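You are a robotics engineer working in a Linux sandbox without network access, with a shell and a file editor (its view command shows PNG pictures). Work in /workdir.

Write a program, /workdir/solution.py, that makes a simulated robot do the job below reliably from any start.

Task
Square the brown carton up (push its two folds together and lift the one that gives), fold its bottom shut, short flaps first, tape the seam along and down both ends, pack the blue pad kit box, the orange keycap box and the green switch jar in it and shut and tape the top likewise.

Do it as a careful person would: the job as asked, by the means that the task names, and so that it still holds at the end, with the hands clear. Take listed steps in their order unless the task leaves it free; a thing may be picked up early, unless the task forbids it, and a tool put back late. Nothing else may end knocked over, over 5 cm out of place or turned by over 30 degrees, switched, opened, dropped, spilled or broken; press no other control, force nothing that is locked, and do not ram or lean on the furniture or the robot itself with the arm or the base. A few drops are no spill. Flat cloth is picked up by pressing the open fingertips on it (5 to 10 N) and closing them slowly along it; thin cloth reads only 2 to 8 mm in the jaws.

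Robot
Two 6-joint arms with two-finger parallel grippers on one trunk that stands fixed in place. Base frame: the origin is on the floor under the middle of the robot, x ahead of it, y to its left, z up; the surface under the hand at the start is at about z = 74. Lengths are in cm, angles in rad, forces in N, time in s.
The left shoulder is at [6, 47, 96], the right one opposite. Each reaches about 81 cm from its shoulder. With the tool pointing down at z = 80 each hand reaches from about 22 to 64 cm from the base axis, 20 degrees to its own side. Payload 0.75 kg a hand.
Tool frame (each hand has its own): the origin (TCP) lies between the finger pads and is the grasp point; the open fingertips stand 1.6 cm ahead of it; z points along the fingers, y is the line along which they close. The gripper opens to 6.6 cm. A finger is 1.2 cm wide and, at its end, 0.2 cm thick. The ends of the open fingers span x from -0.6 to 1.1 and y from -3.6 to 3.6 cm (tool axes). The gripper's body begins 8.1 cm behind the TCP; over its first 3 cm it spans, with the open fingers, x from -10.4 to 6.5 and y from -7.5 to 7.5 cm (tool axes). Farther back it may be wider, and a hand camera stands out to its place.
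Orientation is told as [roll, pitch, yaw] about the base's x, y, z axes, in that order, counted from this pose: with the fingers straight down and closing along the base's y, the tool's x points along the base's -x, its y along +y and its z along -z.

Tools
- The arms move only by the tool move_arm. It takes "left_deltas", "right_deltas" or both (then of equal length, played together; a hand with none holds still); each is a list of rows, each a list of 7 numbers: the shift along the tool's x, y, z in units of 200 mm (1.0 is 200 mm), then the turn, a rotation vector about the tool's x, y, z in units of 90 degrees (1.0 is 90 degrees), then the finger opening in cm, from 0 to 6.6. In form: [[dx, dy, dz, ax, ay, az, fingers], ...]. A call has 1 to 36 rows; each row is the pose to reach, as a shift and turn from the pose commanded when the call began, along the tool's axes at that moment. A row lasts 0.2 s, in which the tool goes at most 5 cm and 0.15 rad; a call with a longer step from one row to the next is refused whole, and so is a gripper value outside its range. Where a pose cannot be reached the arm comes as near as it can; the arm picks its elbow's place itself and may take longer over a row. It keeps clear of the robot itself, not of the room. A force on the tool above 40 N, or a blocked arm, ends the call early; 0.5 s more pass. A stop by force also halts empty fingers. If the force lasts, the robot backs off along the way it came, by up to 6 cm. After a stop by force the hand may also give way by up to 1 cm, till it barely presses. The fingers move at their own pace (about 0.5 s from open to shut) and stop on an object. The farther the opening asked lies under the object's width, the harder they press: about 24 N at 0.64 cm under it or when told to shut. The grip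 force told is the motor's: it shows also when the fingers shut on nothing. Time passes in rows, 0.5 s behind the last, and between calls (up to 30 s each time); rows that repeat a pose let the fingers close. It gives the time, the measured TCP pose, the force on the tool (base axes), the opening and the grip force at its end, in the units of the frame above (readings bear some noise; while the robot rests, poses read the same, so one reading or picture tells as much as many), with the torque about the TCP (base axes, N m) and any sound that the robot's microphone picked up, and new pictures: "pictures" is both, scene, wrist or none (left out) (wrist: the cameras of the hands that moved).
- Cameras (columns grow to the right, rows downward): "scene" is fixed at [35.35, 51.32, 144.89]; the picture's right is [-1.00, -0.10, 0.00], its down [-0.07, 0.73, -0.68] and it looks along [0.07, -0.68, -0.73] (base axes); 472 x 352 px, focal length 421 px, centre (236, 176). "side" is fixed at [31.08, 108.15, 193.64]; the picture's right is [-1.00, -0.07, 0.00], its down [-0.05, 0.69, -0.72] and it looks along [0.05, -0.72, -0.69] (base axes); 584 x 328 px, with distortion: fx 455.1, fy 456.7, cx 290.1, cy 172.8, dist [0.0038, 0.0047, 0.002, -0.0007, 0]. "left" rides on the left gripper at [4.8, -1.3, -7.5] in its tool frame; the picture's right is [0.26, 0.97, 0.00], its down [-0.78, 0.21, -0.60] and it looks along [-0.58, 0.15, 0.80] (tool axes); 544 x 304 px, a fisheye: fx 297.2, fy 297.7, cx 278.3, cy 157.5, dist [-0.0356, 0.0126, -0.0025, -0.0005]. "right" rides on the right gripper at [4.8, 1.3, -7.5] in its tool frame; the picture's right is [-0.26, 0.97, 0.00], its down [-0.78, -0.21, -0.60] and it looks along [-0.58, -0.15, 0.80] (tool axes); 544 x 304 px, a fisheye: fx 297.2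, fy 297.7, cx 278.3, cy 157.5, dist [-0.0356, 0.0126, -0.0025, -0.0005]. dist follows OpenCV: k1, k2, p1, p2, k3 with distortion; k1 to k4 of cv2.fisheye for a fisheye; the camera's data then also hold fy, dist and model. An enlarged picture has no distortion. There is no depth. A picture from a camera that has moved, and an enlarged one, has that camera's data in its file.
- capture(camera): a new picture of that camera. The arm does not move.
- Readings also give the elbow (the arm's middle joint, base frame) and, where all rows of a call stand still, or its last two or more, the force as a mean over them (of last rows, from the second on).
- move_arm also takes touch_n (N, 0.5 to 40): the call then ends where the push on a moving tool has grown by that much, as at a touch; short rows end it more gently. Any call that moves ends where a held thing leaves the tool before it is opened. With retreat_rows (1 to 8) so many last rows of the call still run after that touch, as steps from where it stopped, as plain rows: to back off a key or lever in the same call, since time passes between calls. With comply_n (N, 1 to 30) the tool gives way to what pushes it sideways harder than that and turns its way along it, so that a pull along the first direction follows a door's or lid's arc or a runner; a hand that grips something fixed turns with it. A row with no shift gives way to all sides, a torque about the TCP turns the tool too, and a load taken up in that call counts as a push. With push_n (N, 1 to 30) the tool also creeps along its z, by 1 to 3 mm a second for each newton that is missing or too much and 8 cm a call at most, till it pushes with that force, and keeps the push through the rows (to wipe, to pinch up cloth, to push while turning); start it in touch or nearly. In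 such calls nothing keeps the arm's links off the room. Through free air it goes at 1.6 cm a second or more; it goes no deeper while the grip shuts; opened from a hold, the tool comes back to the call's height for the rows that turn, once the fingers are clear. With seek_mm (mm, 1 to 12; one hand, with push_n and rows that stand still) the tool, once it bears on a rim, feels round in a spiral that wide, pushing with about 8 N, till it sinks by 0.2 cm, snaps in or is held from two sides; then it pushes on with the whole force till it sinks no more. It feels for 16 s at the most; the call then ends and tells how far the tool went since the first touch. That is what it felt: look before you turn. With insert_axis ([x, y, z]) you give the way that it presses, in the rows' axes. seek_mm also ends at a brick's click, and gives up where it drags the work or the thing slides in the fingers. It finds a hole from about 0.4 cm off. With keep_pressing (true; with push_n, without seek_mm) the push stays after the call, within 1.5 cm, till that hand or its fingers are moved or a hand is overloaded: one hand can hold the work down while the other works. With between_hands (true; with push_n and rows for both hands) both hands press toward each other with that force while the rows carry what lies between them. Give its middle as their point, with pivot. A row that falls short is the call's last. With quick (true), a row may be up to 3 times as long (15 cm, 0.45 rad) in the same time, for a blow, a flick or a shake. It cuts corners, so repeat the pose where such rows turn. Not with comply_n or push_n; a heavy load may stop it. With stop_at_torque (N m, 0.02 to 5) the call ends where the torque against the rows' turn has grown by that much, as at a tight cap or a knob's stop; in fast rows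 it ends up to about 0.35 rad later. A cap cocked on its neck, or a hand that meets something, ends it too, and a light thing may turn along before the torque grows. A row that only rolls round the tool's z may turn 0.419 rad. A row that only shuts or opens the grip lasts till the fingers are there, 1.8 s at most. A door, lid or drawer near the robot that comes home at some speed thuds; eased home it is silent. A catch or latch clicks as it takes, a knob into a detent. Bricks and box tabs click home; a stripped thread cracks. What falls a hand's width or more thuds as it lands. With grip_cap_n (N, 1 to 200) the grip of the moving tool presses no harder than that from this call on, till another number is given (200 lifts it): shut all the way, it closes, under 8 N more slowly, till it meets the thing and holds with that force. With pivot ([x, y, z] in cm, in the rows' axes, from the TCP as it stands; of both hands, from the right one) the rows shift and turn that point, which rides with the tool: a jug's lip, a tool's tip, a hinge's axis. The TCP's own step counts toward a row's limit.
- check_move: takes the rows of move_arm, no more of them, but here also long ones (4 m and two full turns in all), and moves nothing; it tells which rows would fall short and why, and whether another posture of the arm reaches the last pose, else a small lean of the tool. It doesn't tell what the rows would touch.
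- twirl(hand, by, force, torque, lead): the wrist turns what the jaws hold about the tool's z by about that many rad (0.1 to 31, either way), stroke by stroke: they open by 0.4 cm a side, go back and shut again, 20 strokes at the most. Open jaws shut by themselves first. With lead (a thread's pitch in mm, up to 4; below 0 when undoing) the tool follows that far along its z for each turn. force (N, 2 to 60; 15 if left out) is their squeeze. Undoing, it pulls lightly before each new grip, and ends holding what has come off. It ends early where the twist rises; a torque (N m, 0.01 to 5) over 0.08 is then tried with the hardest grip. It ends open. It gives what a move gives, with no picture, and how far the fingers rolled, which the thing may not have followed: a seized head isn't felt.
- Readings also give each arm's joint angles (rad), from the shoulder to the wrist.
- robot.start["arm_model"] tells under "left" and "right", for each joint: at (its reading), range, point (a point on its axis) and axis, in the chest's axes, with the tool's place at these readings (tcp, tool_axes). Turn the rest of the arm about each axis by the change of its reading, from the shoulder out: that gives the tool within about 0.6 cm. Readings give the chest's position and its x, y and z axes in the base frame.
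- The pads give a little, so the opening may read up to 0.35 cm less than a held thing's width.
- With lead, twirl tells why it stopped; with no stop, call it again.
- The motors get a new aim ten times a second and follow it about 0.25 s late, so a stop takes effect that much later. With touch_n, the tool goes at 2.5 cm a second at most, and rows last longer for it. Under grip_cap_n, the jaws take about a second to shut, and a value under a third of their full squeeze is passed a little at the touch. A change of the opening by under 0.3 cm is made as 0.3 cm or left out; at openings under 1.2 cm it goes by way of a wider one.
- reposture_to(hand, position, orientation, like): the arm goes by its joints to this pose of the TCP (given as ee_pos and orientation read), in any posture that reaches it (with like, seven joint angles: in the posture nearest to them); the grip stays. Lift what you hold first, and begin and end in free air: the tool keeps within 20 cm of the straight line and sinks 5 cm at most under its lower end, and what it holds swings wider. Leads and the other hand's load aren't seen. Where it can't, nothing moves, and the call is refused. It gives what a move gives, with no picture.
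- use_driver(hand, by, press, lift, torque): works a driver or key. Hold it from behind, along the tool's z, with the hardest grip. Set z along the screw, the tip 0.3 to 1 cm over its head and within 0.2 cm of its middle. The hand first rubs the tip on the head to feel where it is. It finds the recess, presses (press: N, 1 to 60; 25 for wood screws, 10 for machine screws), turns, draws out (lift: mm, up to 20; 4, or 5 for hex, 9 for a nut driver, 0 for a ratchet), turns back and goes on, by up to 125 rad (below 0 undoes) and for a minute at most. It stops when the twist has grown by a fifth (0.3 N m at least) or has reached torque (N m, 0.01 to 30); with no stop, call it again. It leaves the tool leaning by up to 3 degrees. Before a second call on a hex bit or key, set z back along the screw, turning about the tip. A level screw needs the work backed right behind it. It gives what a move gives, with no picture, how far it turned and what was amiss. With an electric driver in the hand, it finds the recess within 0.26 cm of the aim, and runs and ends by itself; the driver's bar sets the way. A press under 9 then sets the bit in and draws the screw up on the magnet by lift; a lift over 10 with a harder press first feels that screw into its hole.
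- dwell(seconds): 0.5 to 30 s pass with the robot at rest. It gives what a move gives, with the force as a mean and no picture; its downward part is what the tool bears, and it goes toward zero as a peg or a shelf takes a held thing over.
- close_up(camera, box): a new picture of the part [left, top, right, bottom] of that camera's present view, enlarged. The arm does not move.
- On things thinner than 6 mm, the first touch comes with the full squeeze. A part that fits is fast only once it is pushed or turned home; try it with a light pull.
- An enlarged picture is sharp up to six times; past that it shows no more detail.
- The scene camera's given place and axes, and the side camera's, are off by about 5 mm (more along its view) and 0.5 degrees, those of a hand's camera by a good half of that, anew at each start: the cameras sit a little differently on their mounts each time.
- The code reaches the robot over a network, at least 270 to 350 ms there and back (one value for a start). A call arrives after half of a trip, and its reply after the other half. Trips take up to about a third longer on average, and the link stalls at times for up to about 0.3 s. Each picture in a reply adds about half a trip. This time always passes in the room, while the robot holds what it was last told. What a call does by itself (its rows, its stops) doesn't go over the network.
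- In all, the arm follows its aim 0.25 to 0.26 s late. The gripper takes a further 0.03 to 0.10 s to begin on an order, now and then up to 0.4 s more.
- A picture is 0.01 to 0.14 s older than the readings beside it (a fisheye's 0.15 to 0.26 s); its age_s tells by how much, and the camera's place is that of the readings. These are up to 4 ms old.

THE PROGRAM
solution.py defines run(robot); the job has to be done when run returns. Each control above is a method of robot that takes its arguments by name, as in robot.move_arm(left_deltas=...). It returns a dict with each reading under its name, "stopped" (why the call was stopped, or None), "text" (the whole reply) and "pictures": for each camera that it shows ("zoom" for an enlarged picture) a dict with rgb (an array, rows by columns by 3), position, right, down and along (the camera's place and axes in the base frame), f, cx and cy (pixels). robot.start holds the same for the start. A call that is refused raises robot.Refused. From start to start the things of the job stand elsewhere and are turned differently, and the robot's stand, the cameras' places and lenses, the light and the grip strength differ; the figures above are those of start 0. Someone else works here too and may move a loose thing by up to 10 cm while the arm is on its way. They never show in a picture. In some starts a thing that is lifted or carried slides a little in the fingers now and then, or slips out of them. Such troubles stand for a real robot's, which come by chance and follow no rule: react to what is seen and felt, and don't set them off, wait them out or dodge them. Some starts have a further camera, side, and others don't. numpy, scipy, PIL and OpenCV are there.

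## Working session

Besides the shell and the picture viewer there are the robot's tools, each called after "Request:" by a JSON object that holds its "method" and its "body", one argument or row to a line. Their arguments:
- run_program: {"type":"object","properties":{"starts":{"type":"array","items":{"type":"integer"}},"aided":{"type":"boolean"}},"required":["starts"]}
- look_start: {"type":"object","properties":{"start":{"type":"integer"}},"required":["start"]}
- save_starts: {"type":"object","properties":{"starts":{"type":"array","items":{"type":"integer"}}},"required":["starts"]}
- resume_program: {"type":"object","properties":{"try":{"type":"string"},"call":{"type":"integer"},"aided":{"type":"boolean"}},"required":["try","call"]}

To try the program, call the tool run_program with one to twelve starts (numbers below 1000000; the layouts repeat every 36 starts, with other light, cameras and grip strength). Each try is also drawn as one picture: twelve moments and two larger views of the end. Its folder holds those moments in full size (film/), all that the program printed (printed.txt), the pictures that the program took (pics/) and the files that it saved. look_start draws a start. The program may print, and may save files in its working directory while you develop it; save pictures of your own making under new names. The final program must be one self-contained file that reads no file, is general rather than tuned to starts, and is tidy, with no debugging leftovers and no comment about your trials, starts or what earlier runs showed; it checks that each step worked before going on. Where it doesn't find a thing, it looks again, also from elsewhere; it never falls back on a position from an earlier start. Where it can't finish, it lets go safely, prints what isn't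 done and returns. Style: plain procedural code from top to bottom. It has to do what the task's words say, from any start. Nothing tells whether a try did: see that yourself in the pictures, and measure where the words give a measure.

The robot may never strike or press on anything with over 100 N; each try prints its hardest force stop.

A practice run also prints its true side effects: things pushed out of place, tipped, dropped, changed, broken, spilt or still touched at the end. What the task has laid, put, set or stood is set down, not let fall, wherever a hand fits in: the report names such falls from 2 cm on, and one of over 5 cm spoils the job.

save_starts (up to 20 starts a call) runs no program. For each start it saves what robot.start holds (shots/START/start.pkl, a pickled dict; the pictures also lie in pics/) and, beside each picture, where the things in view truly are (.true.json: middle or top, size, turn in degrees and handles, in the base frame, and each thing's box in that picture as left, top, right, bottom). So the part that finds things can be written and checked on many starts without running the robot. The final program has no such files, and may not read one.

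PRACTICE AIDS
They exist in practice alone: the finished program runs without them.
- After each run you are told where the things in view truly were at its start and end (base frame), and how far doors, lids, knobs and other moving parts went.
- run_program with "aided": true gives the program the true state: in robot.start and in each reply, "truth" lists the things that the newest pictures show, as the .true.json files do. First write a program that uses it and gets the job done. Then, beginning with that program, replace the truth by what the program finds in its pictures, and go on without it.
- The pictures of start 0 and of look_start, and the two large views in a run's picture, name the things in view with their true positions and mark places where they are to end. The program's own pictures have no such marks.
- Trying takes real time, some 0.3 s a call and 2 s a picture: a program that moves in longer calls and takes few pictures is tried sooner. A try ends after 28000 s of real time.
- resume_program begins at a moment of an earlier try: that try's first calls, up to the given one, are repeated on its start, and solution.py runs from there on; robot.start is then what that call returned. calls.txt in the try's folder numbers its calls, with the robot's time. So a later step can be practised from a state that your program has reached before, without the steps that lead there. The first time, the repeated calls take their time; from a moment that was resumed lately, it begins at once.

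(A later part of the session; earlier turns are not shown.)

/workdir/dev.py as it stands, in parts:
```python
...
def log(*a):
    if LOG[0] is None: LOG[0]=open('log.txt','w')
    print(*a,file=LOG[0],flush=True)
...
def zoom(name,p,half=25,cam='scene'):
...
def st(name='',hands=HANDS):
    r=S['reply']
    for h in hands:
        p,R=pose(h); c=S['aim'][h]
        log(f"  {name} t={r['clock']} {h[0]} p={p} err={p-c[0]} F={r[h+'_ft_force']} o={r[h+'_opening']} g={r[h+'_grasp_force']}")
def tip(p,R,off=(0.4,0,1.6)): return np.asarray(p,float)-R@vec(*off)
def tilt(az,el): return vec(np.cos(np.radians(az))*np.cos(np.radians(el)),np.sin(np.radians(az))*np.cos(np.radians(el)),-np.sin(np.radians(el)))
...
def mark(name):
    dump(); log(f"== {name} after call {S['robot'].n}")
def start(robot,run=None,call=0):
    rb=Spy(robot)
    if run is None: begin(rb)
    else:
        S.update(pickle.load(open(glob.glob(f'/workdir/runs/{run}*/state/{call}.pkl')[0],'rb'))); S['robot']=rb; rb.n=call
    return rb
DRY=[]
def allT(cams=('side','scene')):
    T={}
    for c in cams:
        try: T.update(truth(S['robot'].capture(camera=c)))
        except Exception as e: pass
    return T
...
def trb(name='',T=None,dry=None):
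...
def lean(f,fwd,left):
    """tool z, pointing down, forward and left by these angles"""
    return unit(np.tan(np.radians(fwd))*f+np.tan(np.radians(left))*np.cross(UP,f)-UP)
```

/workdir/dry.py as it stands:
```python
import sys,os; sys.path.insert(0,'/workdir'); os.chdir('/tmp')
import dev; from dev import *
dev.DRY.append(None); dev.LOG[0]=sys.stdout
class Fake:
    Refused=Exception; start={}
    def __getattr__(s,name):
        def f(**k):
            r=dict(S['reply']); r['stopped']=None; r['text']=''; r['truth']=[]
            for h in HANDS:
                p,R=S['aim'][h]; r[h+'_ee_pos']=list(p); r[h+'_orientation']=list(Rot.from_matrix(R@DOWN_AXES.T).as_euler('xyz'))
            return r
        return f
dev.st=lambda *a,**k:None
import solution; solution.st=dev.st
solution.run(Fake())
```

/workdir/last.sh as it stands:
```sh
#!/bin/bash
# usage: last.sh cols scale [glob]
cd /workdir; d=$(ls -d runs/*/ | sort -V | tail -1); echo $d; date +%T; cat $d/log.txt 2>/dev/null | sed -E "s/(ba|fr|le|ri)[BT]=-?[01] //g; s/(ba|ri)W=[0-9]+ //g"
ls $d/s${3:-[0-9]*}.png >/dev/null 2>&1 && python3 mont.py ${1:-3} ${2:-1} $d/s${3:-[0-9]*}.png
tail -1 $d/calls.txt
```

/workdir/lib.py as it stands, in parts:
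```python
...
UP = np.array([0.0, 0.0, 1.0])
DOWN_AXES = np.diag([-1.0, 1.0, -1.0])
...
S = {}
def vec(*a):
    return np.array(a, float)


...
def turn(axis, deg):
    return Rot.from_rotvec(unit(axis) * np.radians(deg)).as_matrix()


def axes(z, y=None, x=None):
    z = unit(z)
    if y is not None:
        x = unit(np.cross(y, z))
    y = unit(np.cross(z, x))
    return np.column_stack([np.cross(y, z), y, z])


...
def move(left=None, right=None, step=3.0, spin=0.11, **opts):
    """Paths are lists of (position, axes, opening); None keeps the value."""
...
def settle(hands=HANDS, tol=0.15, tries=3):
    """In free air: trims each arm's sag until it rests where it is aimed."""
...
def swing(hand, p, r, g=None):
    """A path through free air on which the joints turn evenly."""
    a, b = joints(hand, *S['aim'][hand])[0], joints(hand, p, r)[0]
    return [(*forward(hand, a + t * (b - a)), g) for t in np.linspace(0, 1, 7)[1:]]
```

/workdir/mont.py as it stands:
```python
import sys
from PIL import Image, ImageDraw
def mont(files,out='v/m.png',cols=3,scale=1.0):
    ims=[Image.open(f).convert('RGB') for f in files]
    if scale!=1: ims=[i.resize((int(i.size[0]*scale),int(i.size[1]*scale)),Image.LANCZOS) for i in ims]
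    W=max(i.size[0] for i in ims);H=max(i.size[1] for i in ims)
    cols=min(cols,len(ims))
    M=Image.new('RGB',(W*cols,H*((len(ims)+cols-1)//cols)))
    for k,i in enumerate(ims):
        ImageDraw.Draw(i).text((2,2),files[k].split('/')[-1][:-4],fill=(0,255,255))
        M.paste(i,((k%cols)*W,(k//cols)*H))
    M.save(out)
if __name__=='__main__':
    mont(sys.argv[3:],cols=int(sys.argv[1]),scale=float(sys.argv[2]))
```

View /workdir/v/m.png

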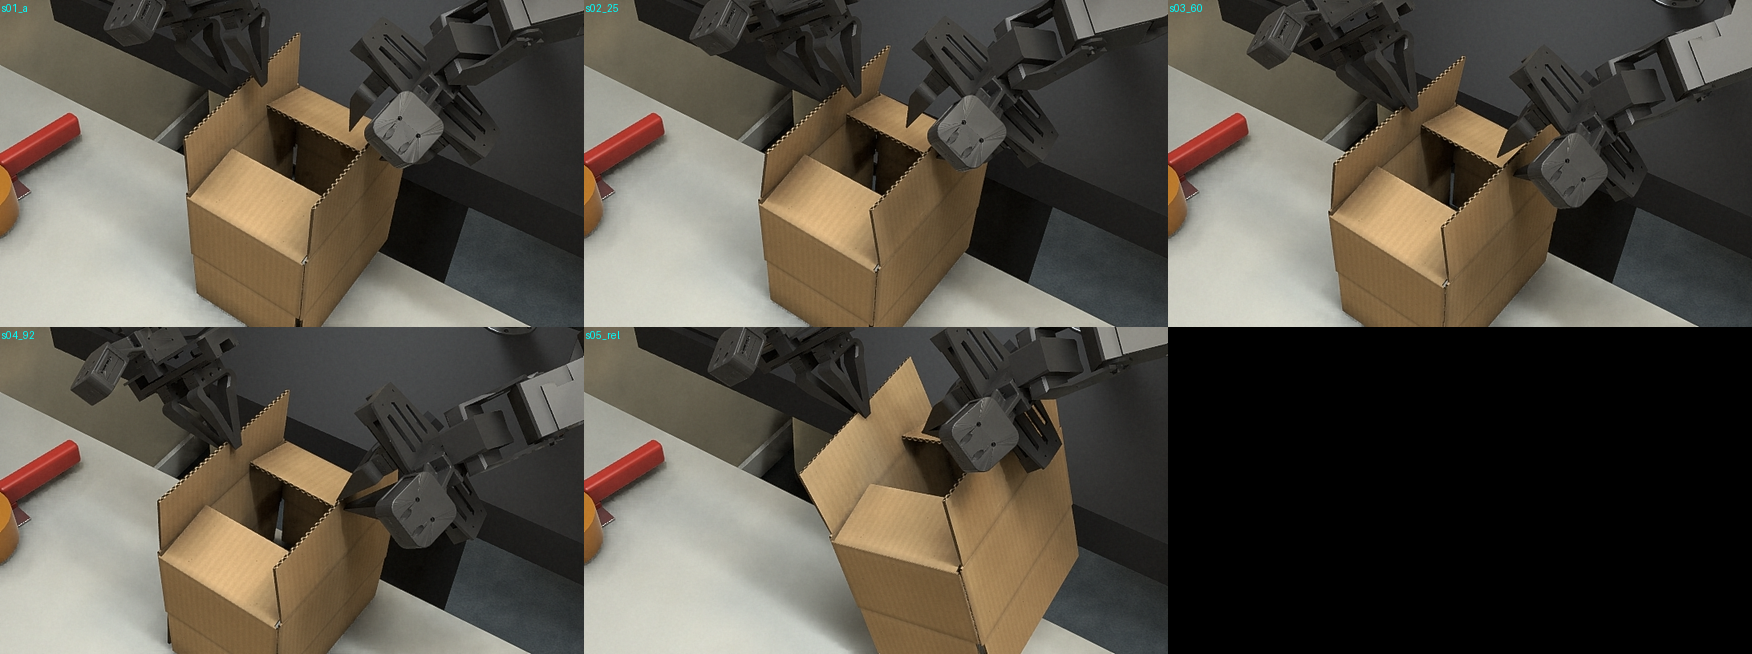

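```bash
cd /workdir
grep -v "t=" runs/016_start6/log.txt | cut -c1-150; grep -E "^(4[0-9]|5[0-9]|6[0-9]) " runs/016_start6/calls.txt | tr '\n' ';'
cat > solution.py <<'EOF'
import sys; sys.path.insert(0,'/workdir')
from dev import *
def run(robot):
    robot=start(robot,'028',231)
    Z=lambda n: zoom(n,(36,-4,92),18,'side')
    rim=91.45
    c,u,n,w=trb('s',dry=((37.3,-5.7,86.6),(-.25,-.97,0),(0,0,-1)))
    def H(side,al,r,g,le=20):
        inw=side*u
        z=np.sin(np.radians(le))*inw-np.cos(np.radians(le))*UP
        a=np.radians(al)
        q=vec(c[0],c[1],rim)+(r*np.sin(a)-11-0.35*np.cos(a))*inw+(r*np.cos(a)+0.35*np.sin(a))*UP
        R=axes(z,x=np.cross(u,UP))
        return (tip(q,R,(0.4,side*g/2,1.6)),R,g)
    B=lambda *a:dict(left=[H(1,*x) for x in a],right=[H(-1,*x) for x in a])
    for top,wait in ((150,20),(165,1),(165,1),(165,20)):
        move(**B((65,5.5,0),(90,4.5,0),(120,4.3,0,12),(top,4.3,0,10)),step=1.5); trb(top); st('')
        robot.dwell(seconds=wait); trb(f'held {wait}')
        move(**B((90,4.5,0),(55,5.5,0)),step=2); trb('  released')
        robot.dwell(seconds=4); trb('  later')
    move(**B((20,11,0))); trb('end'); Z('end')
    mark('shorts')
EOF
python3 dry.py | grep -E "LIMIT|Error|Trace"
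```

```text
lean: C[38.4, -5.9, 74.3] y-88.0 t0 baB=0 baT=0 baW=110 frB=0 frT=0 leB=0 leT=0 leW=70 riB=-0 riT=-0 riW=70 
84: C[38.4, -5.9, 74.3] y-88.0 t1 baB=0 baT=0 baW=96 frB=0 frT=0 leB=0 leT=0 leW=84 riB=-0 riT=-0 riW=84 
== 84 after call 33
left gone: C[38.4, -5.9, 74.2] y-88.0 t0 baB=0 baT=0 baW=91 frB=0 frT=0 leB=0 leT=0 leW=89 riB=-0 riT=-0 riW=89 
== left gone after call 36
130: C[37.9, 3.6, 74.2] y-89.0 t0 baB=0 baT=0 baW=142 frB=0 frT=0 leB=0 leT=0 leW=38 riB=-0 riT=-0 riW=38 
back: C[37.9, 3.6, 74.2] y-89.0 t0 baB=0 baT=0 baW=142 frB=0 frT=0 leB=0 leT=0 leW=38 riB=-0 riT=-0 riW=38 
free: C[37.9, 3.6, 74.2] y-89.0 t0 baB=0 baT=0 baW=142 frB=0 leB=0 leT=0 leW=38 riB=-0 riT=-0 riW=38 gun[49.3, -42.0, 76.9] y-10.0 t0 h[[39.8, -42.1, 
later: C[37.9, 3.6, 74.2] y-89.0 t0 baB=0 baT=0 baW=142 frB=0 leB=0 leT=0 leW=38 riB=-0 riT=-0 riW=38 gun[49.3, -42.0, 76.9] y-10.0 t0 h[[39.8, -42.1,
again: C[38.3, 8.0, 74.3] y-90.0 t1 baB=0 baT=0 baW=108 frB=0 frT=0 leB=0 leT=0 leW=72 riB=-0 riT=-0 riW=72 
150: C[39.9, 7.0, 74.2] y-89.0 t0 baB=0 baT=0 baW=45 frB=0 frT=0 leB=0 leT=1 leW=135 riB=-0 riT=-0 riW=135 
back: C[38.4, 3.1, 74.2] y-88.0 t0 baB=0 baT=0 baW=87 frB=0 frT=0 leB=0 leT=1 leW=93 riB=-0 riT=-0 riW=93 
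free: C[38.4, 3.1, 74.2] y-88.0 t0 baB=0 baT=0 baW=93 frB=0 frT=0 leB=0 leT=1 leW=87 riB=-0 riT=-0 riW=87 
later: C[38.4, 3.1, 74.2] y-88.0 t0 baB=0 baT=0 baW=94 frB=0 frT=0 leB=0 leT=1 leW=86 riB=-0 riT=-0 riW=86 
again: C[38.5, 3.1, 74.2] y-88.0 t0 baB=0 baT=0 baW=88 frB=0 frT=0 leB=0 leT=1 leW=92 riB=-0 riT=-0 riW=92 
165: C[40.6, 8.4, 74.2] y-88.0 t0 baB=0 baT=0 baW=45 frB=0 frT=0 leB=0 leT=2 leW=135 riB=-0 riT=-0 riW=135 
back: C[38.4, 4.4, 74.2] y-88.0 t0 baB=0 baT=0 baW=88 frB=0 frT=0 leB=-0 leT=1 leW=92 riB=-0 riT=-0 riW=92 
free: C[38.4, 4.4, 74.2] y-88.0 t0 baB=0 baT=0 baW=88 frB=0 frT=0 leB=-0 leT=1 leW=92 riB=-0 riT=-0 riW=92 
later: C[38.4, 4.4, 74.2] y-88.0 t0 baB=0 baT=0 baW=88 frB=0 frT=0 leB=-0 leT=1 leW=92 riB=-0 riT=-0 riW=92 
again: C[38.4, 4.4, 74.2] y-88.0 t0 baB=0 baT=0 baW=88 frB=0 frT=0 leB=-0 leT=1 leW=92 riB=-0 riT=-0 riW=92 
40 58.1 s capture;41 59.6 s move_arm;42 59.9 s close_up;43 65.9 s dwell;44 66.2 s capture;45 66.7 s capture;46 72.9 s move_arm;47 73.2 s close_up;48 79.3 s move_arm;49 79.6 s close_up;50 85.7 s move_arm;51 86.0 s capture;52 87.5 s move_arm;53 87.8 s close_up;54 93.8 s dwell;55 94.2 s capture;56 94.6 s capture;57 97.3 s move_arm;58 97.7 s close_up;59 105.1 s move_arm;60 105.4 s close_up;61 113.7 s move_arm;62 114.9 s move_arm;63 115.2 s capture;64 116.7 s move_arm;65 117.0 s close_up;66 123.1 s dwell;67 123.4 s capture;68 123.9 s capture;69 127.0 s move_arm;
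```

Request:
{"method": "resume_program", "body": {
  "try": "028_start6",
  "call": 231,
  "aided": true
}}

```text
start 6: the program ran to its end; ended at 386 s after 55 calls; force stops 0; side effects: none; picture: runs/030_start6/film.png
truly, at the start (base frame, cm): brown carton middle [47.3, -4.0, 74.2], turned -90.0 degrees; blue pad kit box middle [37.4, 24.0, 75.9], turned 142.0 degrees; brown carton inside top [42.8, -4.0, 81.8], turned -90.0 degrees; orange keycap box middle [49.8, 21.0, 75.3], turned -90.0 degrees; green switch jar middle [60.3, 19.0, 76.2], turned -90.0 degrees; brown carton front bottom flap middle [38.4, -4.0, 74.2], turned to 0.0 degrees (shut 90.0, open 0.0); brown carton left bottom flap middle [38.8, -0.5, 74.8], turned to 0.0 degrees (shut 90.0, open 0.0); brown carton back bottom flap middle [38.4, -19.0, 75.1], turned to 0.0 degrees (shut 90.0, open 0.0); brown carton left wall middle [47.3, -0.5, 74.8], turned to 2.0 degrees (shut 90.0, open 0.0); brown carton right bottom flap middle [38.8, -22.5, 74.4], turned to -0.0 degrees (shut 90.0, open 0.0); brown carton back wall middle [47.3, -19.0, 75.1], turned to 178.0 degrees (shut 90.0, open 0.0); brown carton right wall middle [47.3, -22.5, 74.4], turned to 2.0 degrees (shut 90.0, open 0.0); brown carton left top flap middle [55.8, -0.5, 74.8], turned to 0.0 degrees (shut 90.0, open 0.0); brown carton front top flap middle [56.2, -4.0, 74.2], turned to 0.0 degrees (shut 90.0, open 0.0); brown carton back top flap middle [56.2, -19.0, 75.1], turned to 0.0 degrees (shut 90.0, open 0.0); green plug middle [48.4, 48.5, 74.5], turned -90.0 degrees
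truly, at the end (base frame, cm): brown carton middle [28.9, -3.5, 86.6], turned -102.0 degrees; blue pad kit box middle [37.8, 27.7, 75.9], turned 165.0 degrees; brown carton inside top [36.5, -5.1, 91.1], turned -102.0 degrees; orange keycap box middle [50.8, 28.2, 75.3], turned -91.0 degrees; green switch jar middle [60.3, 19.0, 76.2], turned -90.0 degrees; brown carton right bottom flap middle [35.0, -12.7, 91.0], turned to 95.3 degrees (shut 90.0, open 0.0); brown carton left bottom flap middle [37.7, 1.8, 91.0], turned to 94.7 degrees (shut 90.0, open 0.0); brown carton back bottom flap middle [43.8, -7.3, 95.5], turned to -0.1 degrees (shut 90.0, open 0.0); brown carton front bottom flap middle [28.9, -3.5, 95.5], turned to 0.0 degrees (shut 90.0, open 0.0); brown carton left wall middle [38.7, 5.5, 86.6], turned to 87.4 degrees (shut 90.0, open 0.0); brown carton right wall middle [34.1, -16.4, 86.6], turned to 87.4 degrees (shut 90.0, open 0.0); brown carton back wall middle [43.8, -7.3, 86.6], turned to 92.6 degrees (shut 90.0, open 0.0); brown carton left top flap middle [38.7, 5.4, 78.2], turned to 1.2 degrees (shut 90.0, open 0.0); brown carton right top flap middle [34.1, -16.4, 78.2], turned to -0.0 degrees (shut 90.0, open 0.0); brown carton back top flap middle [43.8, -7.3, 77.8], turned to 0.4 degrees (shut 90.0, open 0.0); brown carton front top flap middle [29.0, -3.6, 77.8], turned to 1.2 degrees (shut 90.0, open 0.0)
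truly, parts that move: brown carton front bottom flap turns from 90 (shut) to 0 (open) degrees: 0 at the start, 0 to 0 on the way, 0 at the end; brown carton left bottom flap turns from 90 (shut) to 0 (open) degrees: 0 at the start, 0 to 147.2 on the way, 94.7 at the end; brown carton back bottom flap turns from 90 (shut) to 0 (open) degrees: 0 at the start, -0.1 to 0 on the way, -0.1 at the end; brown carton left wall turns from 90 (shut) to 0 (open) degrees: 2 at the start, 2 to 89.3 on the way, 87.4 at the end; brown carton right bottom flap turns from 90 (shut) to 0 (open) degrees: -0 at the start, -0 to 145.4 on the way, 95.3 at the end; brown carton back wall turns from 90 (shut) to 0 (open) degrees: 178 at the start, 90.7 to 178 on the way, 92.6 at the end; brown carton right wall turns from 90 (shut) to 0 (open) degrees: 2 at the start, 2 to 89.3 on the way, 87.4 at the end; brown carton left top flap turns from 90 (shut) to 0 (open) degrees: 0 at the start, 0 to 1.2 on the way, 1.2 at the end
```

```bash
cd /workdir && ./last.sh 3 1
```

```text
runs/030_start6/
19:31:38
s: c=[37.24 -5.42 86.6 ] u=[-0.25 -0.97  0.  ] w=[-0. -0. -1.] leB=74 leW=89 riB=77 
150: c=[37.16 -5.34 86.6 ] u=[-0.24 -0.97  0.  ] w=[-0. -0. -1.] frT=2 leB=134 leW=88 riB=135 
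   t=288.6 l p=[39.53  2.37 90.28] err=[-0.3  -0.66  0.8 ] F=[5.1, -8.4, 3.7] o=0.0 g=22.7
   t=288.6 r p=[ 35.26 -13.34  89.71] err=[-0.16  0.72  0.23] F=[2.1, 3.4, 3.7] o=0.0 g=22.2
held 20: c=[37.16 -5.34 86.6 ] u=[-0.24 -0.97  0.  ] w=[-0. -0. -1.] frT=2 leB=136 leW=88 riB=139 
  released: c=[37.26 -5.34 86.6 ] u=[-0.24 -0.97  0.  ] w=[-0. -0. -1.] leB=82 leW=88 riB=84 
  later: c=[37.26 -5.34 86.6 ] u=[-0.24 -0.97  0.  ] w=[-0. -0. -1.] leB=82 leW=88 riB=84 
165: c=[36.97 -5.17 86.6 ] u=[-0.23 -0.97  0.  ] w=[-0. -0. -1.] frT=2 leB=147 leW=88 riB=145 
   t=322.1 l p=[39.67  3.27 89.56] err=[-0.41 -0.73  0.6 ] F=[7.4, -13.5, 3.7] o=0.0 g=22.4
   t=322.1 r p=[ 35.06 -14.06  89.33] err=[-0.11  0.97  0.37] F=[6.0, 10.1, 1.9] o=0.0 g=22.5
held 1: c=[36.97 -5.17 86.6 ] u=[-0.23 -0.97  0.  ] w=[-0. -0. -1.] frT=2 leB=147 leW=88 riB=145 
  released: c=[36.97 -5.17 86.6 ] u=[-0.23 -0.97  0.  ] w=[-0. -0. -1.] leB=88 leW=88 riB=87 
  later: c=[36.97 -5.17 86.6 ] u=[-0.23 -0.97  0.  ] w=[-0. -0. -1.] leB=88 leW=88 riB=87 
165: c=[36.69 -5.18 86.6 ] u=[-0.22 -0.98  0.  ] w=[-0. -0. -1.] frT=2 leB=147 leW=88 riB=145 
   t=336.7 l p=[39.68  3.14 89.5 ] err=[-0.4  -0.86  0.54] F=[8.6, -14.4, 4.3] o=0.0 g=22.8
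   t=336.7 r p=[ 35.07 -14.14  89.33] err=[-0.1   0.89  0.37] F=[6.2, 10.5, 2.4] o=0.0 g=22.4
held 1: c=[36.7  -5.15 86.6 ] u=[-0.21 -0.98  0.  ] w=[-0. -0. -1.] frT=2 leB=147 leW=88 riB=145 
  released: c=[36.79 -5.18 86.6 ] u=[-0.22 -0.98  0.  ] w=[-0. -0. -1.] leB=89 leW=88 riB=88 
  later: c=[36.79 -5.18 86.6 ] u=[-0.22 -0.98  0.  ] w=[-0. -0. -1.] leB=89 leW=88 riB=88 
165: c=[36.42 -5.14 86.6 ] u=[-0.2  -0.98  0.  ] w=[-0. -0. -1.] frT=2 leB=147 leW=87 riB=145 
   t=351.3 l p=[39.77  3.11 89.61] err=[-0.31 -0.89  0.65] F=[7.7, -14.9, 3.0] o=0.0 g=22.2
   t=351.3 r p=[ 35.03 -14.23  89.34] err=[-0.14  0.8   0.38] F=[6.3, 9.2, 1.7] o=0.0 g=22.7
held 20: c=[36.32 -5.14 86.6 ] u=[-0.2  -0.98  0.  ] w=[-0. -0. -1.] frT=2 leB=147 leW=87 riB=145 
  released: c=[36.42 -5.04 86.6 ] u=[-0.2  -0.98  0.  ] w=[-0. -0. -1.] leB=95 leW=87 riB=95 
  later: c=[36.42 -5.04 86.6 ] u=[-0.2  -0.98  0.  ] w=[-0. -0. -1.] leB=95 leW=87 riB=95 
end: c=[36.42 -5.04 86.6 ] u=[-0.2  -0.98  0.  ] w=[-0. -0. -1.] leB=95 leW=87 riB=95 
== shorts after call 286
286 385.6 s close_up
```

```bash
cd /workdir
cat > solution.py <<'EOF'
import sys; sys.path.insert(0,'/workdir')
from dev import *
def run(robot):
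    robot=start(robot,'030',286)
    Z=lambda n: zoom(n,(36,-4,92),18,'side')
    rim=91.45
    c,u,n,w=trb('s',dry=((37.3,-5.7,86.6),(-.25,-.97,0),(0,0,-1)))
    out=np.cross(u,UP); out=-out if out[0]>0 else out
    R=axes(-UP,x=u)
    P=vec(c[0],c[1],rim)
    move(left=swing('left',vec(33,22,106),DOWN_AXES,4))
    move(right=[(P+7.7*out+11*UP,R,4),(P+7.7*out+5.5*UP,R)]); move(right=[(None,None,0)]*3); trb('pinch')
    ang=(-90-np.degrees(np.arctan2(out[1],out[0])))%360
    g=vec(36,-3,rim)
    move(right=[(P+t*(g-P)+turn(UP,ang*t)@out*7.7+5.5*UP,turn(UP,ang*t)@R) for t in np.linspace(.125,1,8)],step=2); trb('yawed')
    p,R=S['aim']['right']
    move(right=[(None,None,3)]*2+[(p+5.5*UP,R)])
    c,u,n,w=trb('free',dry=((36,-3,86.6),(1,0,0),(0,0,-1)))
    mark('along x')
    f=u if u[0]>0 else -u; l=np.cross(UP,f)
    def H(side,al,r,g,le=20,off=0):
        inw=-side*l
        z=np.sin(np.radians(le))*inw-np.cos(np.radians(le))*UP
        a=np.radians(al)
        q=vec(c[0],c[1],91.8)+(r*np.sin(a)-7.5-0.35*np.cos(a))*inw+(r*np.cos(a)+0.35*np.sin(a))*UP+off*f
        R=axes(z,x=-f)
        return (tip(q,R,(0.4,side*g/2,1.6)),R,g)
    B=lambda *a:dict(left=[H(1,*x) for x in a],right=[H(-1,*x) for x in a])
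    move(left=swing('left',*H(1,-8,11,4,30)),right=swing('right',*H(-1,-8,11,4,30)))
    move(**B((-12,6.5,4,30))); settle(); Z('a')
    for a in ((10,6.5,4,30),(25,6.3,4,35),(40,6,3,40),(60,5.5,2,42),(75,5,0,42),(92,4.7,0,42),(98,4.7,0,42)):
        move(**B(a),step=1); trb(a); st('')
        if a[0] in (25,60,92): Z(a[0])
    mark('longs')
    robot.dwell(seconds=10)
    move(**B((60,5.5,0,42),(40,6,0,42),(20,10,0,42))); trb('released'); Z('rel')
    mark('released')
EOF
python3 dry.py | grep -E "LIMIT|Error|Trace"
```

```text
(no output)
```

Request:
{"method": "resume_program", "body": {
  "try": "030_start6",
  "call": 286,
  "aided": true
}}

```text
start 6: the program ran to its end; ended at 451 s after 49 calls; force stops 0; side effects: none; picture: runs/031_start6/film.png
truly, at the start (base frame, cm): brown carton middle [47.3, -4.0, 74.2], turned -90.0 degrees; blue pad kit box middle [37.4, 24.0, 75.9], turned 142.0 degrees; brown carton inside top [42.8, -4.0, 81.8], turned -90.0 degrees; orange keycap box middle [49.8, 21.0, 75.3], turned -90.0 degrees; green switch jar middle [60.3, 19.0, 76.2], turned -90.0 degrees; brown carton front bottom flap middle [38.4, -4.0, 74.2], turned to 0.0 degrees (shut 90.0, open 0.0); brown carton left bottom flap middle [38.8, -0.5, 74.8], turned to 0.0 degrees (shut 90.0, open 0.0); brown carton back bottom flap middle [38.4, -19.0, 75.1], turned to 0.0 degrees (shut 90.0, open 0.0); brown carton left wall middle [47.3, -0.5, 74.8], turned to 2.0 degrees (shut 90.0, open 0.0); brown carton right bottom flap middle [38.8, -22.5, 74.4], turned to -0.0 degrees (shut 90.0, open 0.0); brown carton back wall middle [47.3, -19.0, 75.1], turned to 178.0 degrees (shut 90.0, open 0.0); brown carton right wall middle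 [47.3, -22.5, 74.4], turned to 2.0 degrees (shut 90.0, open 0.0); brown carton left top flap middle [55.8, -0.5, 74.8], turned to 0.0 degrees (shut 90.0, open 0.0); brown carton front top flap middle [56.2, -4.0, 74.2], turned to 0.0 degrees (shut 90.0, open 0.0); brown carton back top flap middle [56.2, -19.0, 75.1], turned to 0.0 degrees (shut 90.0, open 0.0); green plug middle [48.4, 48.5, 74.5], turned -90.0 degrees
truly, at the end (base frame, cm): brown carton middle [36.4, -10.3, 86.6], turned 0.0 degrees; blue pad kit box middle [37.8, 27.7, 75.9], turned 165.0 degrees; brown carton inside top [36.4, -2.6, 91.1], turned 0.0 degrees; orange keycap box middle [50.8, 28.2, 75.3], turned -91.0 degrees; green switch jar middle [60.3, 19.0, 76.2], turned -90.0 degrees; brown carton back bottom flap middle [37.0, 2.0, 94.0], turned to 53.1 degrees (shut 90.0, open 0.0); brown carton front bottom flap middle [36.4, -7.3, 94.1], turned to 50.8 degrees (shut 90.0, open 0.0); brown carton left bottom flap middle [29.3, -2.8, 91.4], turned to 89.2 degrees (shut 90.0, open 0.0); brown carton right bottom flap middle [44.0, -2.4, 91.4], turned to 88.7 degrees (shut 90.0, open 0.0); brown carton back wall middle [37.0, 5.1, 86.6], turned to 92.4 degrees (shut 90.0, open 0.0); brown carton left wall middle [25.5, -2.6, 86.6], turned to 87.6 degrees (shut 90.0, open 0.0); brown carton right wall middle [47.9, -2.6, 86.6], turned to 87.6 degrees (shut 90.0, open 0.0); brown carton back top flap middle [37.0, 5.0, 77.8], turned to 1.6 degrees (shut 90.0, open 0.0); brown carton front top flap middle [36.4, -10.2, 77.8], turned to 1.6 degrees (shut 90.0, open 0.0); brown carton left top flap middle [25.6, -2.6, 78.2], turned to 1.2 degrees (shut 90.0, open 0.0); brown carton right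 top flap middle [47.9, -2.6, 78.2], turned to -0.0 degrees (shut 90.0, open 0.0)
truly, parts that move: brown carton front bottom flap turns from 90 (shut) to 0 (open) degrees: 0 at the start, -0.9 to 87.1 on the way, 50.8 at the end; brown carton left bottom flap turns from 90 (shut) to 0 (open) degrees: 0 at the start, 0 to 147.2 on the way, 89.2 at the end; brown carton back bottom flap turns from 90 (shut) to 0 (open) degrees: 0 at the start, -0.1 to 90.3 on the way, 53.1 at the end; brown carton left wall turns from 90 (shut) to 0 (open) degrees: 2 at the start, 2 to 88.7 on the way, 87.6 at the end; brown carton right bottom flap turns from 90 (shut) to 0 (open) degrees: -0 at the start, -0 to 145.4 on the way, 88.7 at the end; brown carton back wall turns from 90 (shut) to 0 (open) degrees: 178 at the start, 91.3 to 178 on the way, 92.4 at the end; brown carton right wall turns from 90 (shut) to 0 (open) degrees: 2 at the start, 2 to 88.7 on the way, 87.6 at the end; brown carton left top flap turns from 90 (shut) to 0 (open) degrees: 0 at the start, 0 to 1.2 on the way, 1.2 at the end
```

```bash
cd /workdir && ./last.sh 3 1
```

```text
runs/031_start6/
19:36:19
s: c=[36.42 -5.04 86.6 ] u=[-0.2  -0.98  0.  ] w=[-0. -0. -1.] leB=95 leW=87 riB=95 
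pinch: c=[36.22 -5.04 86.75] u=[-0.2  -0.98  0.  ] w=[ 0.02 -0.   -1.  ] leB=90 leW=87 riB=89 
yawed: c=[35.98 -2.72 86.82] u=[ 1.   -0.01  0.  ] w=[-0.   -0.01 -1.  ] leB=90 leW=87 riB=89 
free: c=[35.98 -2.82 86.6 ] u=[ 1.   -0.01  0.  ] w=[-0. -0. -1.] leB=89 leW=87 riB=88 
== along x after call 299
(10, 6.5, 4, 30): c=[36.4  -2.72 86.6 ] u=[1. 0. 0.] w=[-0. -0. -1.] baB=8 frB=8 leB=89 leW=87 riB=88 
   t=420.9 l p=[ 36.88   3.58 100.47] err=[ 0.45  0.62 -0.18] F=[-7.0, 11.9, -3.2] o=4.07 g=1.6
   t=420.9 r p=[ 36.54  -8.79 100.63] err=[ 0.22 -0.18 -0.02] F=[-5.8, -9.7, -2.2] o=4.1 g=1.2
(25, 6.3, 4, 35): c=[36.5  -2.82 86.6 ] u=[1. 0. 0.] w=[-0. -0. -1.] baB=22 frB=21 leB=89 leW=87 riB=88 
   t=423.3 l p=[ 37.07   2.25 100.22] err=[0.65 0.64 0.1 ] F=[1.5, 2.6, 6.9] o=4.03 g=0.5
   t=423.3 r p=[ 36.62  -7.55 100.33] err=[ 0.29 -0.29  0.21] F=[-0.2, -5.8, 7.6] o=4.07 g=1.1
(40, 6, 3, 40): c=[36.5  -2.82 86.6 ] u=[1. 0. 0.] w=[-0. -0. -1.] baB=38 frB=36 leB=89 leW=87 riB=88 
   t=426.1 l p=[37.13  1.25 99.3 ] err=[0.72 0.28 0.49] F=[4.6, -3.8, 9.1] o=2.96 g=0.1
   t=426.1 r p=[36.61 -6.56 99.49] err=[0.27 0.05 0.68] F=[1.2, -1.5, 8.0] o=2.96 g=0.0
(60, 5.5, 2, 42): c=[36.5  -2.72 86.6 ] u=[1. 0. 0.] w=[-0. -0. -1.] baB=54 frB=52 leB=89 leW=87 riB=89 
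   t=428.6 l p=[37.18  0.55 97.67] err=[0.77 0.14 0.96] F=[1.3, -1.3, 9.0] o=1.86 g=0.0
   t=428.6 r p=[36.62 -5.7  97.81] err=[0.28 0.36 1.1 ] F=[0.9, 1.1, 8.9] o=1.98 g=0.1
(75, 5, 0, 42): c=[36.5  -2.62 86.6 ] u=[1. 0. 0.] w=[-0. -0. -1.] baB=68 baT=2 frB=66 frT=3 leB=89 leW=87 riB=89 
   t=431.5 l p=[36.97  0.87 95.69] err=[ 0.55 -0.14  1.07] F=[2.0, -1.6, 9.1] o=0.0 g=22.6
   t=431.5 r p=[36.43 -5.95 95.64] err=[0.09 0.71 1.02] F=[1.6, 2.1, 9.4] o=0.0 g=22.4
(92, 4.7, 0, 42): c=[36.5  -2.62 86.6 ] u=[1. 0. 0.] w=[-0. -0. -1.] baB=83 baT=2 frB=79 frT=3 leB=89 leW=87 riB=90 
   t=433.6 l p=[36.9   0.82 94.18] err=[ 0.48 -0.22  1.01] F=[2.4, -3.5, 9.1] o=0.0 g=23.0
   t=433.6 r p=[36.38 -5.91 94.18] err=[0.04 0.78 1.01] F=[2.6, 3.9, 8.5] o=0.0 g=23.2
(98, 4.7, 0, 42): c=[36.5  -2.62 86.6 ] u=[1. 0. 0.] w=[-0. -0. -1.] baB=89 baT=2 frB=84 frT=3 leB=90 leW=87 riB=90 
   t=436.1 l p=[36.88  0.88 93.61] err=[ 0.46 -0.16  0.93] F=[1.7, -4.3, 7.7] o=0.0 g=22.4
   t=436.1 r p=[36.36 -5.93 93.65] err=[0.02 0.76 0.97] F=[1.4, 2.9, 8.6] o=0.0 g=22.5
== longs after call 330
released: c=[36.4  -2.62 86.6 ] u=[1. 0. 0.] w=[-0. -0. -1.] baB=53 baT=2 frB=51 frT=2 leB=89 leW=88 riB=89 
== released after call 335
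335 450.9 s close_up
```

View /workdir/v/m.png

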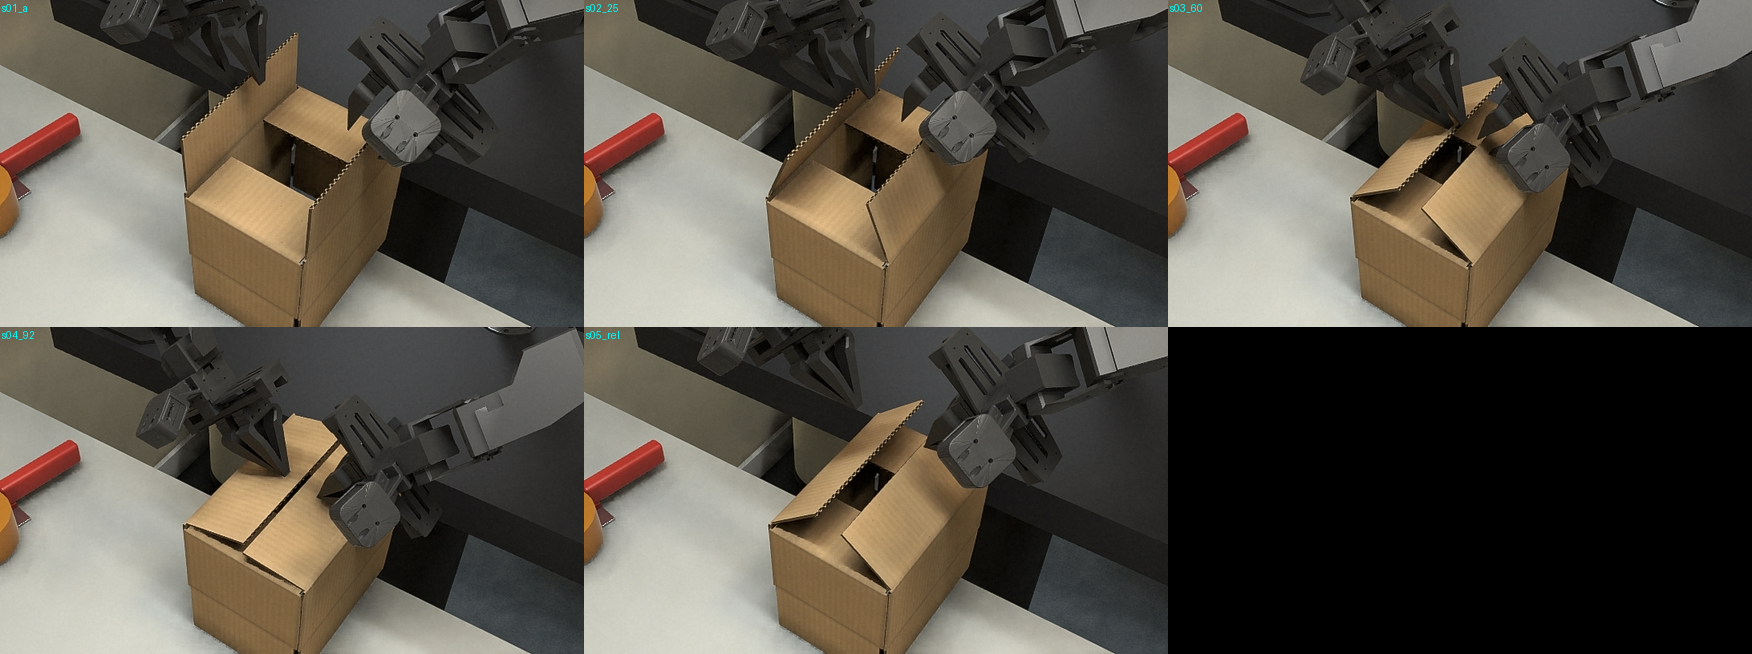

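```bash
cd /workdir
cat runs/011*/solution.py; cat runs/011*/log.txt | cut -c1-220 | head -20; python3 - <<'EOF'
import json
for t in json.load(open('/workdir/shots/6/pics/000_side.true.json')) if False else []: pass
import glob
print(glob.glob('/workdir/shots/6/*')+glob.glob('/workdir/shots/6/pics/*'))
EOF
```

```text
import sys; sys.path.insert(0,'/workdir')
from dev import *
ROLLER=vec(14.1,-5,0)
def gun_axes(s,lean):
    R=np.column_stack([-UP,-s,np.cross(UP,s)])
    return turn(R[:,2],lean)@R
def run(robot):
    robot=start(robot)
    G=truth()['red tape gun']
    RG=turn(UP,G['yaw']); c=vec(*G['centre'])
    Rg=axes(tilt(0,85),y=(0,1,0)); pg=vec(-5.0,-1.75,-0.3)
    def hand(roller,R): return roller+R@(pg-ROLLER), R@Rg
    p,R=hand(c+RG@ROLLER,RG)
    RL=axes(tilt(-60,55),x=(0,0,-1))
    move(right=(p+8*UP,R,5),left=(tip((38,-4,82),RL),RL,3))
    move(right=(p-0.5*UP-vec(.4,.5,0),R,5),left=(tip((38,-4,74.4),RL),RL,3),step=1.5); st('at')
    move(right=(None,None,0)); st('grip',['right'])
    move(right=(p+12*UP,R),step=1.5); st('lift',['right'])
    tr('lift',zoom('lift',p+10*UP,18))
    s=vec(-1,0,0); RN=gun_axes(s,0)
    move(right=hand(vec(50,-22,83),RN)); st('nose',['right'])
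    r=zoom('nose',(48,-22,88),20); tr('nose',r); shot('w','right')
    t=truth(r)['red tape gun']['tilt']
    Rg=turn((0,1,0),-(t-90))@Rg
    move(right=hand(vec(50,-22,80),RN)); st('nose',['right']); tr()
    mark('nose')
    for z in (77,76,75.5,75):
        move(right=hand(vec(50,-22,z),RN),step=1); st(z,['right']); tr(z)
    zoom('press',(48,-22,78),8)
    for x in (47,43,37):
        move(right=hand(vec(x,-22,75),RN),step=1); st(x,['right']); tr(x)
        zoom(x,(45,-22,78),10)
    move(right=hand(vec(36,-22,81),RN),step=1); st('up',['right']); tr('up')
    zoom('up',(42,-22,78),10);shot('w','right')
  at t=5.1 l p=[38.   -3.27 76.35] err=[0.3  0.22 0.41] rot=[ 0.2 -0.2  0.4] F=[-5.2, 7.9, 5.9] o=2.99 g=0.0
  at t=5.1 r p=[ 39.17 -47.74  76.48] err=[0.5  0.62 0.38] rot=[ 0.9 -0.5  0.2] F=[2.1, 0.7, 3.4] o=4.99 g=0.1
  grip t=6.9 r p=[ 39.09 -47.77  76.38] err=[0.42 0.59 0.28] rot=[ 1.  -0.5  0.3] F=[0.5, 0.9, 4.8] o=2.2 g=33.0
  lift t=9.5 r p=[ 38.05 -47.73  87.51] err=[-1.02  0.13 -1.09] rot=[ 1.1  2.3 -0.2] F=[0.3, -0.7, -9.7] o=2.18 g=32.5
lift: C[42.4, -9.1, 74.2] y-90.0 t0 baB=0 baT=0 baW=178 frB=0 frT=0 leB=0 leT=0 leW=2 gun[43.3, -46.8, 85.4] y-10.0 t28 h[[34.9, -47.1, 89.8]]
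  nose t=14.3 r p=[ 53.17 -21.91 101.72] err=[-0.08 -0.21 -0.38] rot=[-0.9  0.1  0.5] F=[2.1, -0.9, -0.8] o=2.18 g=32.1
nose: C[42.4, -9.2, 74.2] y-90.0 t0 baB=0 baT=0 baW=178 frB=0 frT=0 leB=0 leT=0 leW=2 gun[55.8, -20.6, 97.5] y87.0 t119 h[[53.9, -25.0, 105.7]]
  nose t=17.2 r p=[ 52.98 -22.07  96.85] err=[-0.27 -0.37 -2.25] rot=[-0.2  2.8 -0. ] F=[0.5, 0.2, -9.6] o=2.18 g=32.2
: C[42.4, -9.2, 74.2] y-90.0 t0 baB=0 baT=0 baW=178 frB=0 frT=0 leB=0 leT=0 leW=2 gun[55.1, -23.0, 92.1] y167.0 t91 h[[53.7, -23.0, 101.5]]
== nose after call 9
  77 t=18.7 r p=[ 53.19 -22.12  95.95] err=[-0.06 -0.42 -0.15] rot=[-0.4  0.2 -0.3] F=[1.0, 0.7, 0.6] o=2.18 g=32.6
77: C[42.4, -9.2, 74.2] y-90.0 t0 baB=0 baT=0 baW=178 frB=0 frT=0 leB=0 leT=0 leW=2 gun[55.5, -23.0, 91.2] y53.0 t90 h[[53.8, -23.0, 100.6]]
  76 t=19.7 r p=[ 53.23 -21.95  95.34] err=[-0.02 -0.25  0.24] rot=[ 0.2  0.1 -0.4] F=[3.8, -0.3, 3.3] o=2.18 g=31.8
76: C[42.4, -9.2, 74.2] y-90.0 t0 baB=0 baT=0 baW=178 frB=0 frT=0 leB=0 leT=0 leW=2 gun[55.6, -22.8, 90.6] y69.0 t91 h[[53.8, -22.9, 100.0]]
  75.5 t=20.8 r p=[ 53.33 -21.86  95.32] err=[ 0.08 -0.16  0.72] rot=[ 0.6  0.1 -0.6] F=[-0.2, -1.0, 5.0] o=2.18 g=32.4
75.5: C[42.4, -9.2, 74.2] y-90.0 t0 baB=0 baT=0 baW=178 frB=0 frT=0 leB=0 leT=0 leW=2 gun[55.7, -22.8, 90.6] y82.0 t91 h[[53.9, -22.8, 100.0]]
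  75 t=21.8 r p=[ 53.44 -21.76  95.26] err=[ 0.19 -0.06  1.16] rot=[ 1.2 -0.  -0.8] F=[-1.7, -0.8, 8.5] o=2.18 g=32.4
75: C[42.4, -9.2, 74.2] y-90.0 t0 baB=0 baT=0 baW=178 frB=0 frT=0 leB=0 leT=0 leW=2 gun[55.8, -22.7, 90.6] y115.0 t90 h[[54.0, -22.7, 99.9]]
  47 t=23.8 r p=[ 50.96 -21.87  95.32] err=[ 0.71 -0.17  1.22] rot=[ 1.6 -0.4 -1.2] F=[9.7, 1.0, 8.6] o=2.18 g=32.5
47: C[42.4, -9.2, 74.2] y-90.0 t0 baB=0 baT=0 baW=178 frB=0 frT=0 leB=0 leT=0 leW=2 gun[53.3, -22.9, 90.6] y1.0 t90 h[[51.6, -22.8, 100.0]]
['/workdir/shots/6/start.pkl', '/workdir/shots/6/pics', '/workdir/shots/6/pics/000_scene.png', '/workdir/shots/6/pics/000_left.json', '/workdir/shots/6/pics/000_left.png', '/workdir/shots/6/pics/000_side.true.json', '/workdir/shots/6/pics/000_scene.json', '/workdir/shots/6/pics/000_scene.true.json', '/workdir/shots/6/pics/000_right.true.json', '/workdir/shots/6/pics/000_right.png', '/workdir/shots/6/pics/000_left.true.json', '/workdir/shots/6/pics/000_side.json', '/workdir/shots/6/pics/000_right.json', '/workdir/shots/6/pics/000_side.png']
```

```bash
cd /workdir && ls v pics | head -60; ls runs/010*/ runs/011*/ runs/012*/ | head -70
```

```text
pics:

v:
m.png
runs/010_start17/:
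calls.txt
film.png
log.txt
printed.txt
s01_grip.png
s02_lift.png
s03_nose.png
s04_w.png
s05_press.png
s06_47.png
s07_43.png
s08_37.png
s09_up.png
solution.py

runs/011_start17/:
calls.txt
film
film.png
log.txt
pics
printed.txt
s01_lift.png
s02_nose.png
s03_w.png
s04_press.png
s05_47.png
s06_43.png
s07_37.png
s08_up.png
s09_w.png
solution.py
state

runs/012_start17/:
calls.txt
film
film.png
log.txt
pics
printed.txt
s01_hard.png
s02_leanback.png
s03_leanfwd.png
s04_reverse.png
s05_wall.png
s06_end.png
solution.py
state
```

```bash
cd /workdir && cat >> dev.py <<'EOF'
ROLLER=vec(14.1,-5,0)
def gun_axes(s,lean):
    R=np.column_stack([-UP,-s,np.cross(UP,s)])
    return turn(R[:,2],lean)@R
def gunT(T=None):
    """true roller centre and gun axes"""
    t=(T or allT())['red tape gun']; c=vec(*t['centre']); h=vec(*t['handles'][0])
    return t,c,h
EOF
cat > solution.py <<'EOF'
import sys; sys.path.insert(0,'/workdir')
from dev import *
def run(robot):
    robot=start(robot,'031',335)
    T=allT() if not DRY else {'red tape gun':dict(centre=[49.3,-42,76.9],yaw=-10)}
    log([k for k in T])
    c,u,n,w=trb('s',T,dry=((36.4,-2.6,86.6),(1,0,0),(0,0,-1)))
    f=u if u[0]>0 else -u; l=np.cross(UP,f); top=92.15
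    P=lambda a,h: vec(c[0],c[1],top+h)+a*f
    RL=axes(lean(f,20,0),x=f)
    G=T['red tape gun']; log(G)
    RG=turn(UP,G['yaw']); gc=vec(*G['centre'])
    Rg=axes(tilt(0,58),y=(0,1,0)); pg=vec(-5.3,-1.75,0)
    def hand(roller,R): return roller+R@(pg-ROLLER), R@Rg
    p,R=hand(gc+RG@ROLLER,RG)
    move(right=swing('right',p+8*UP,R,5),left=swing('left',tip(P(-6,9),RL),RL,6.6)); settle()
    move(right=(p,R),step=1.5); st('at')
    move(right=[(None,None,0)]*2); st('grip',['right'])
    move(right=(p+14*UP,R),step=1.5); st('lift',['right'])
    for h in (2,0,-1):
        move(left=(tip(P(-6,h),RL),RL),step=1); trb(h); st(h,['left'])
    zoom('hold',(38,-10,92),25,'side')
    s=-f; RN=gun_axes(s,0)
    move(right=hand(vec(53,-18,87),RN)); settle(['right']); st('nose',['right'])
    move(right=hand(P(15,-5),RN)); settle(['right']); st('nose',['right'])
    if not DRY: log(allT()['red tape gun'])
    zoom('nose',(48,-3,92),18,'side'); zoom('nose',(48,-3,92),18)
    mark('nose')
EOF
python3 dry.py | grep -E "LIMIT|Error|Trace"
```

```text
  LIMIT right ['far'] [ 54.65  -2.6  106.55] [0.51 0.85 0.53 0.89 1.26 2.02] 59.7
```

Request:
{"method": "resume_program", "body": {
  "try": "031_start6",
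  "call": 335,
  "aided": true
}}

```text
start 6: the program crashed; ended at 452 s after 2 calls; force stops 0; side effects: none; picture: runs/032_start6/film.png
truly, at the start (base frame, cm): brown carton middle [47.3, -4.0, 74.2], turned -90.0 degrees; blue pad kit box middle [37.4, 24.0, 75.9], turned 142.0 degrees; brown carton inside top [42.8, -4.0, 81.8], turned -90.0 degrees; orange keycap box middle [49.8, 21.0, 75.3], turned -90.0 degrees; green switch jar middle [60.3, 19.0, 76.2], turned -90.0 degrees; brown carton front bottom flap middle [38.4, -4.0, 74.2], turned to 0.0 degrees (shut 90.0, open 0.0); brown carton left bottom flap middle [38.8, -0.5, 74.8], turned to 0.0 degrees (shut 90.0, open 0.0); brown carton back bottom flap middle [38.4, -19.0, 75.1], turned to 0.0 degrees (shut 90.0, open 0.0); brown carton left wall middle [47.3, -0.5, 74.8], turned to 2.0 degrees (shut 90.0, open 0.0); brown carton right bottom flap middle [38.8, -22.5, 74.4], turned to -0.0 degrees (shut 90.0, open 0.0); brown carton back wall middle [47.3, -19.0, 75.1], turned to 178.0 degrees (shut 90.0, open 0.0); brown carton right wall middle [47.3, -22.5, 74.4], turned to 2.0 degrees (shut 90.0, open 0.0); brown carton left top flap middle [55.8, -0.5, 74.8], turned to 0.0 degrees (shut 90.0, open 0.0); brown carton front top flap middle [56.2, -4.0, 74.2], turned to 0.0 degrees (shut 90.0, open 0.0); brown carton back top flap middle [56.2, -19.0, 75.1], turned to 0.0 degrees (shut 90.0, open 0.0); green plug middle [48.4, 48.5, 74.5], turned -90.0 degrees
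truly, at the end (base frame, cm): brown carton middle [36.4, -10.3, 86.6], turned 0.0 degrees; blue pad kit box middle [37.8, 27.7, 75.9], turned 165.0 degrees; brown carton inside top [36.4, -2.6, 91.1], turned 0.0 degrees; orange keycap box middle [50.8, 28.2, 75.3], turned -91.0 degrees; green switch jar middle [60.3, 19.0, 76.2], turned -90.0 degrees; brown carton back bottom flap middle [37.0, 2.0, 94.0], turned to 53.1 degrees (shut 90.0, open 0.0); brown carton front bottom flap middle [36.4, -7.3, 94.1], turned to 50.8 degrees (shut 90.0, open 0.0); brown carton left bottom flap middle [29.3, -2.8, 91.4], turned to 89.2 degrees (shut 90.0, open 0.0); brown carton right bottom flap middle [44.0, -2.4, 91.4], turned to 88.7 degrees (shut 90.0, open 0.0); brown carton back wall middle [37.0, 5.1, 86.6], turned to 92.4 degrees (shut 90.0, open 0.0); brown carton left wall middle [25.5, -2.6, 86.6], turned to 87.6 degrees (shut 90.0, open 0.0); brown carton right wall middle [47.9, -2.6, 86.6], turned to 87.6 degrees (shut 90.0, open 0.0); brown carton back top flap middle [37.0, 5.0, 77.8], turned to 1.6 degrees (shut 90.0, open 0.0); brown carton front top flap middle [36.4, -10.2, 77.8], turned to 1.6 degrees (shut 90.0, open 0.0); brown carton left top flap middle [25.6, -2.6, 78.2], turned to 1.2 degrees (shut 90.0, open 0.0); brown carton right top flap middle [47.9, -2.6, 78.2], turned to -0.0 degrees (shut 90.0, open 0.0)
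truly, parts that move: brown carton front bottom flap turns from 90 (shut) to 0 (open) degrees: 0 at the start, -0.9 to 87.1 on the way, 50.8 at the end; brown carton left bottom flap turns from 90 (shut) to 0 (open) degrees: 0 at the start, 0 to 94.7 on the way, 89.2 at the end; brown carton back bottom flap turns from 90 (shut) to 0 (open) degrees: 0 at the start, -0.1 to 90.3 on the way, 53.1 at the end; brown carton left wall turns from 90 (shut) to 0 (open) degrees: 2 at the start, 2 to 87.6 on the way, 87.6 at the end; brown carton right bottom flap turns from 90 (shut) to 0 (open) degrees: -0 at the start, -0 to 95.3 on the way, 88.7 at the end; brown carton back wall turns from 90 (shut) to 0 (open) degrees: 178 at the start, 92.4 to 178 on the way, 92.4 at the end; brown carton right wall turns from 90 (shut) to 0 (open) degrees: 2 at the start, 2 to 87.6 on the way, 87.6 at the end; brown carton left top flap turns from 90 (shut) to 0 (open) degrees: 0 at the start, 0 to 1.2 on the way, 1.2 at the end
Traceback (most recent call last):
  File "solution.py", line 11, in run
    G=T['red tape gun']; log(G)
      ~^^^^^^^^^^^^^^^^
KeyError: 'red tape gun'
```

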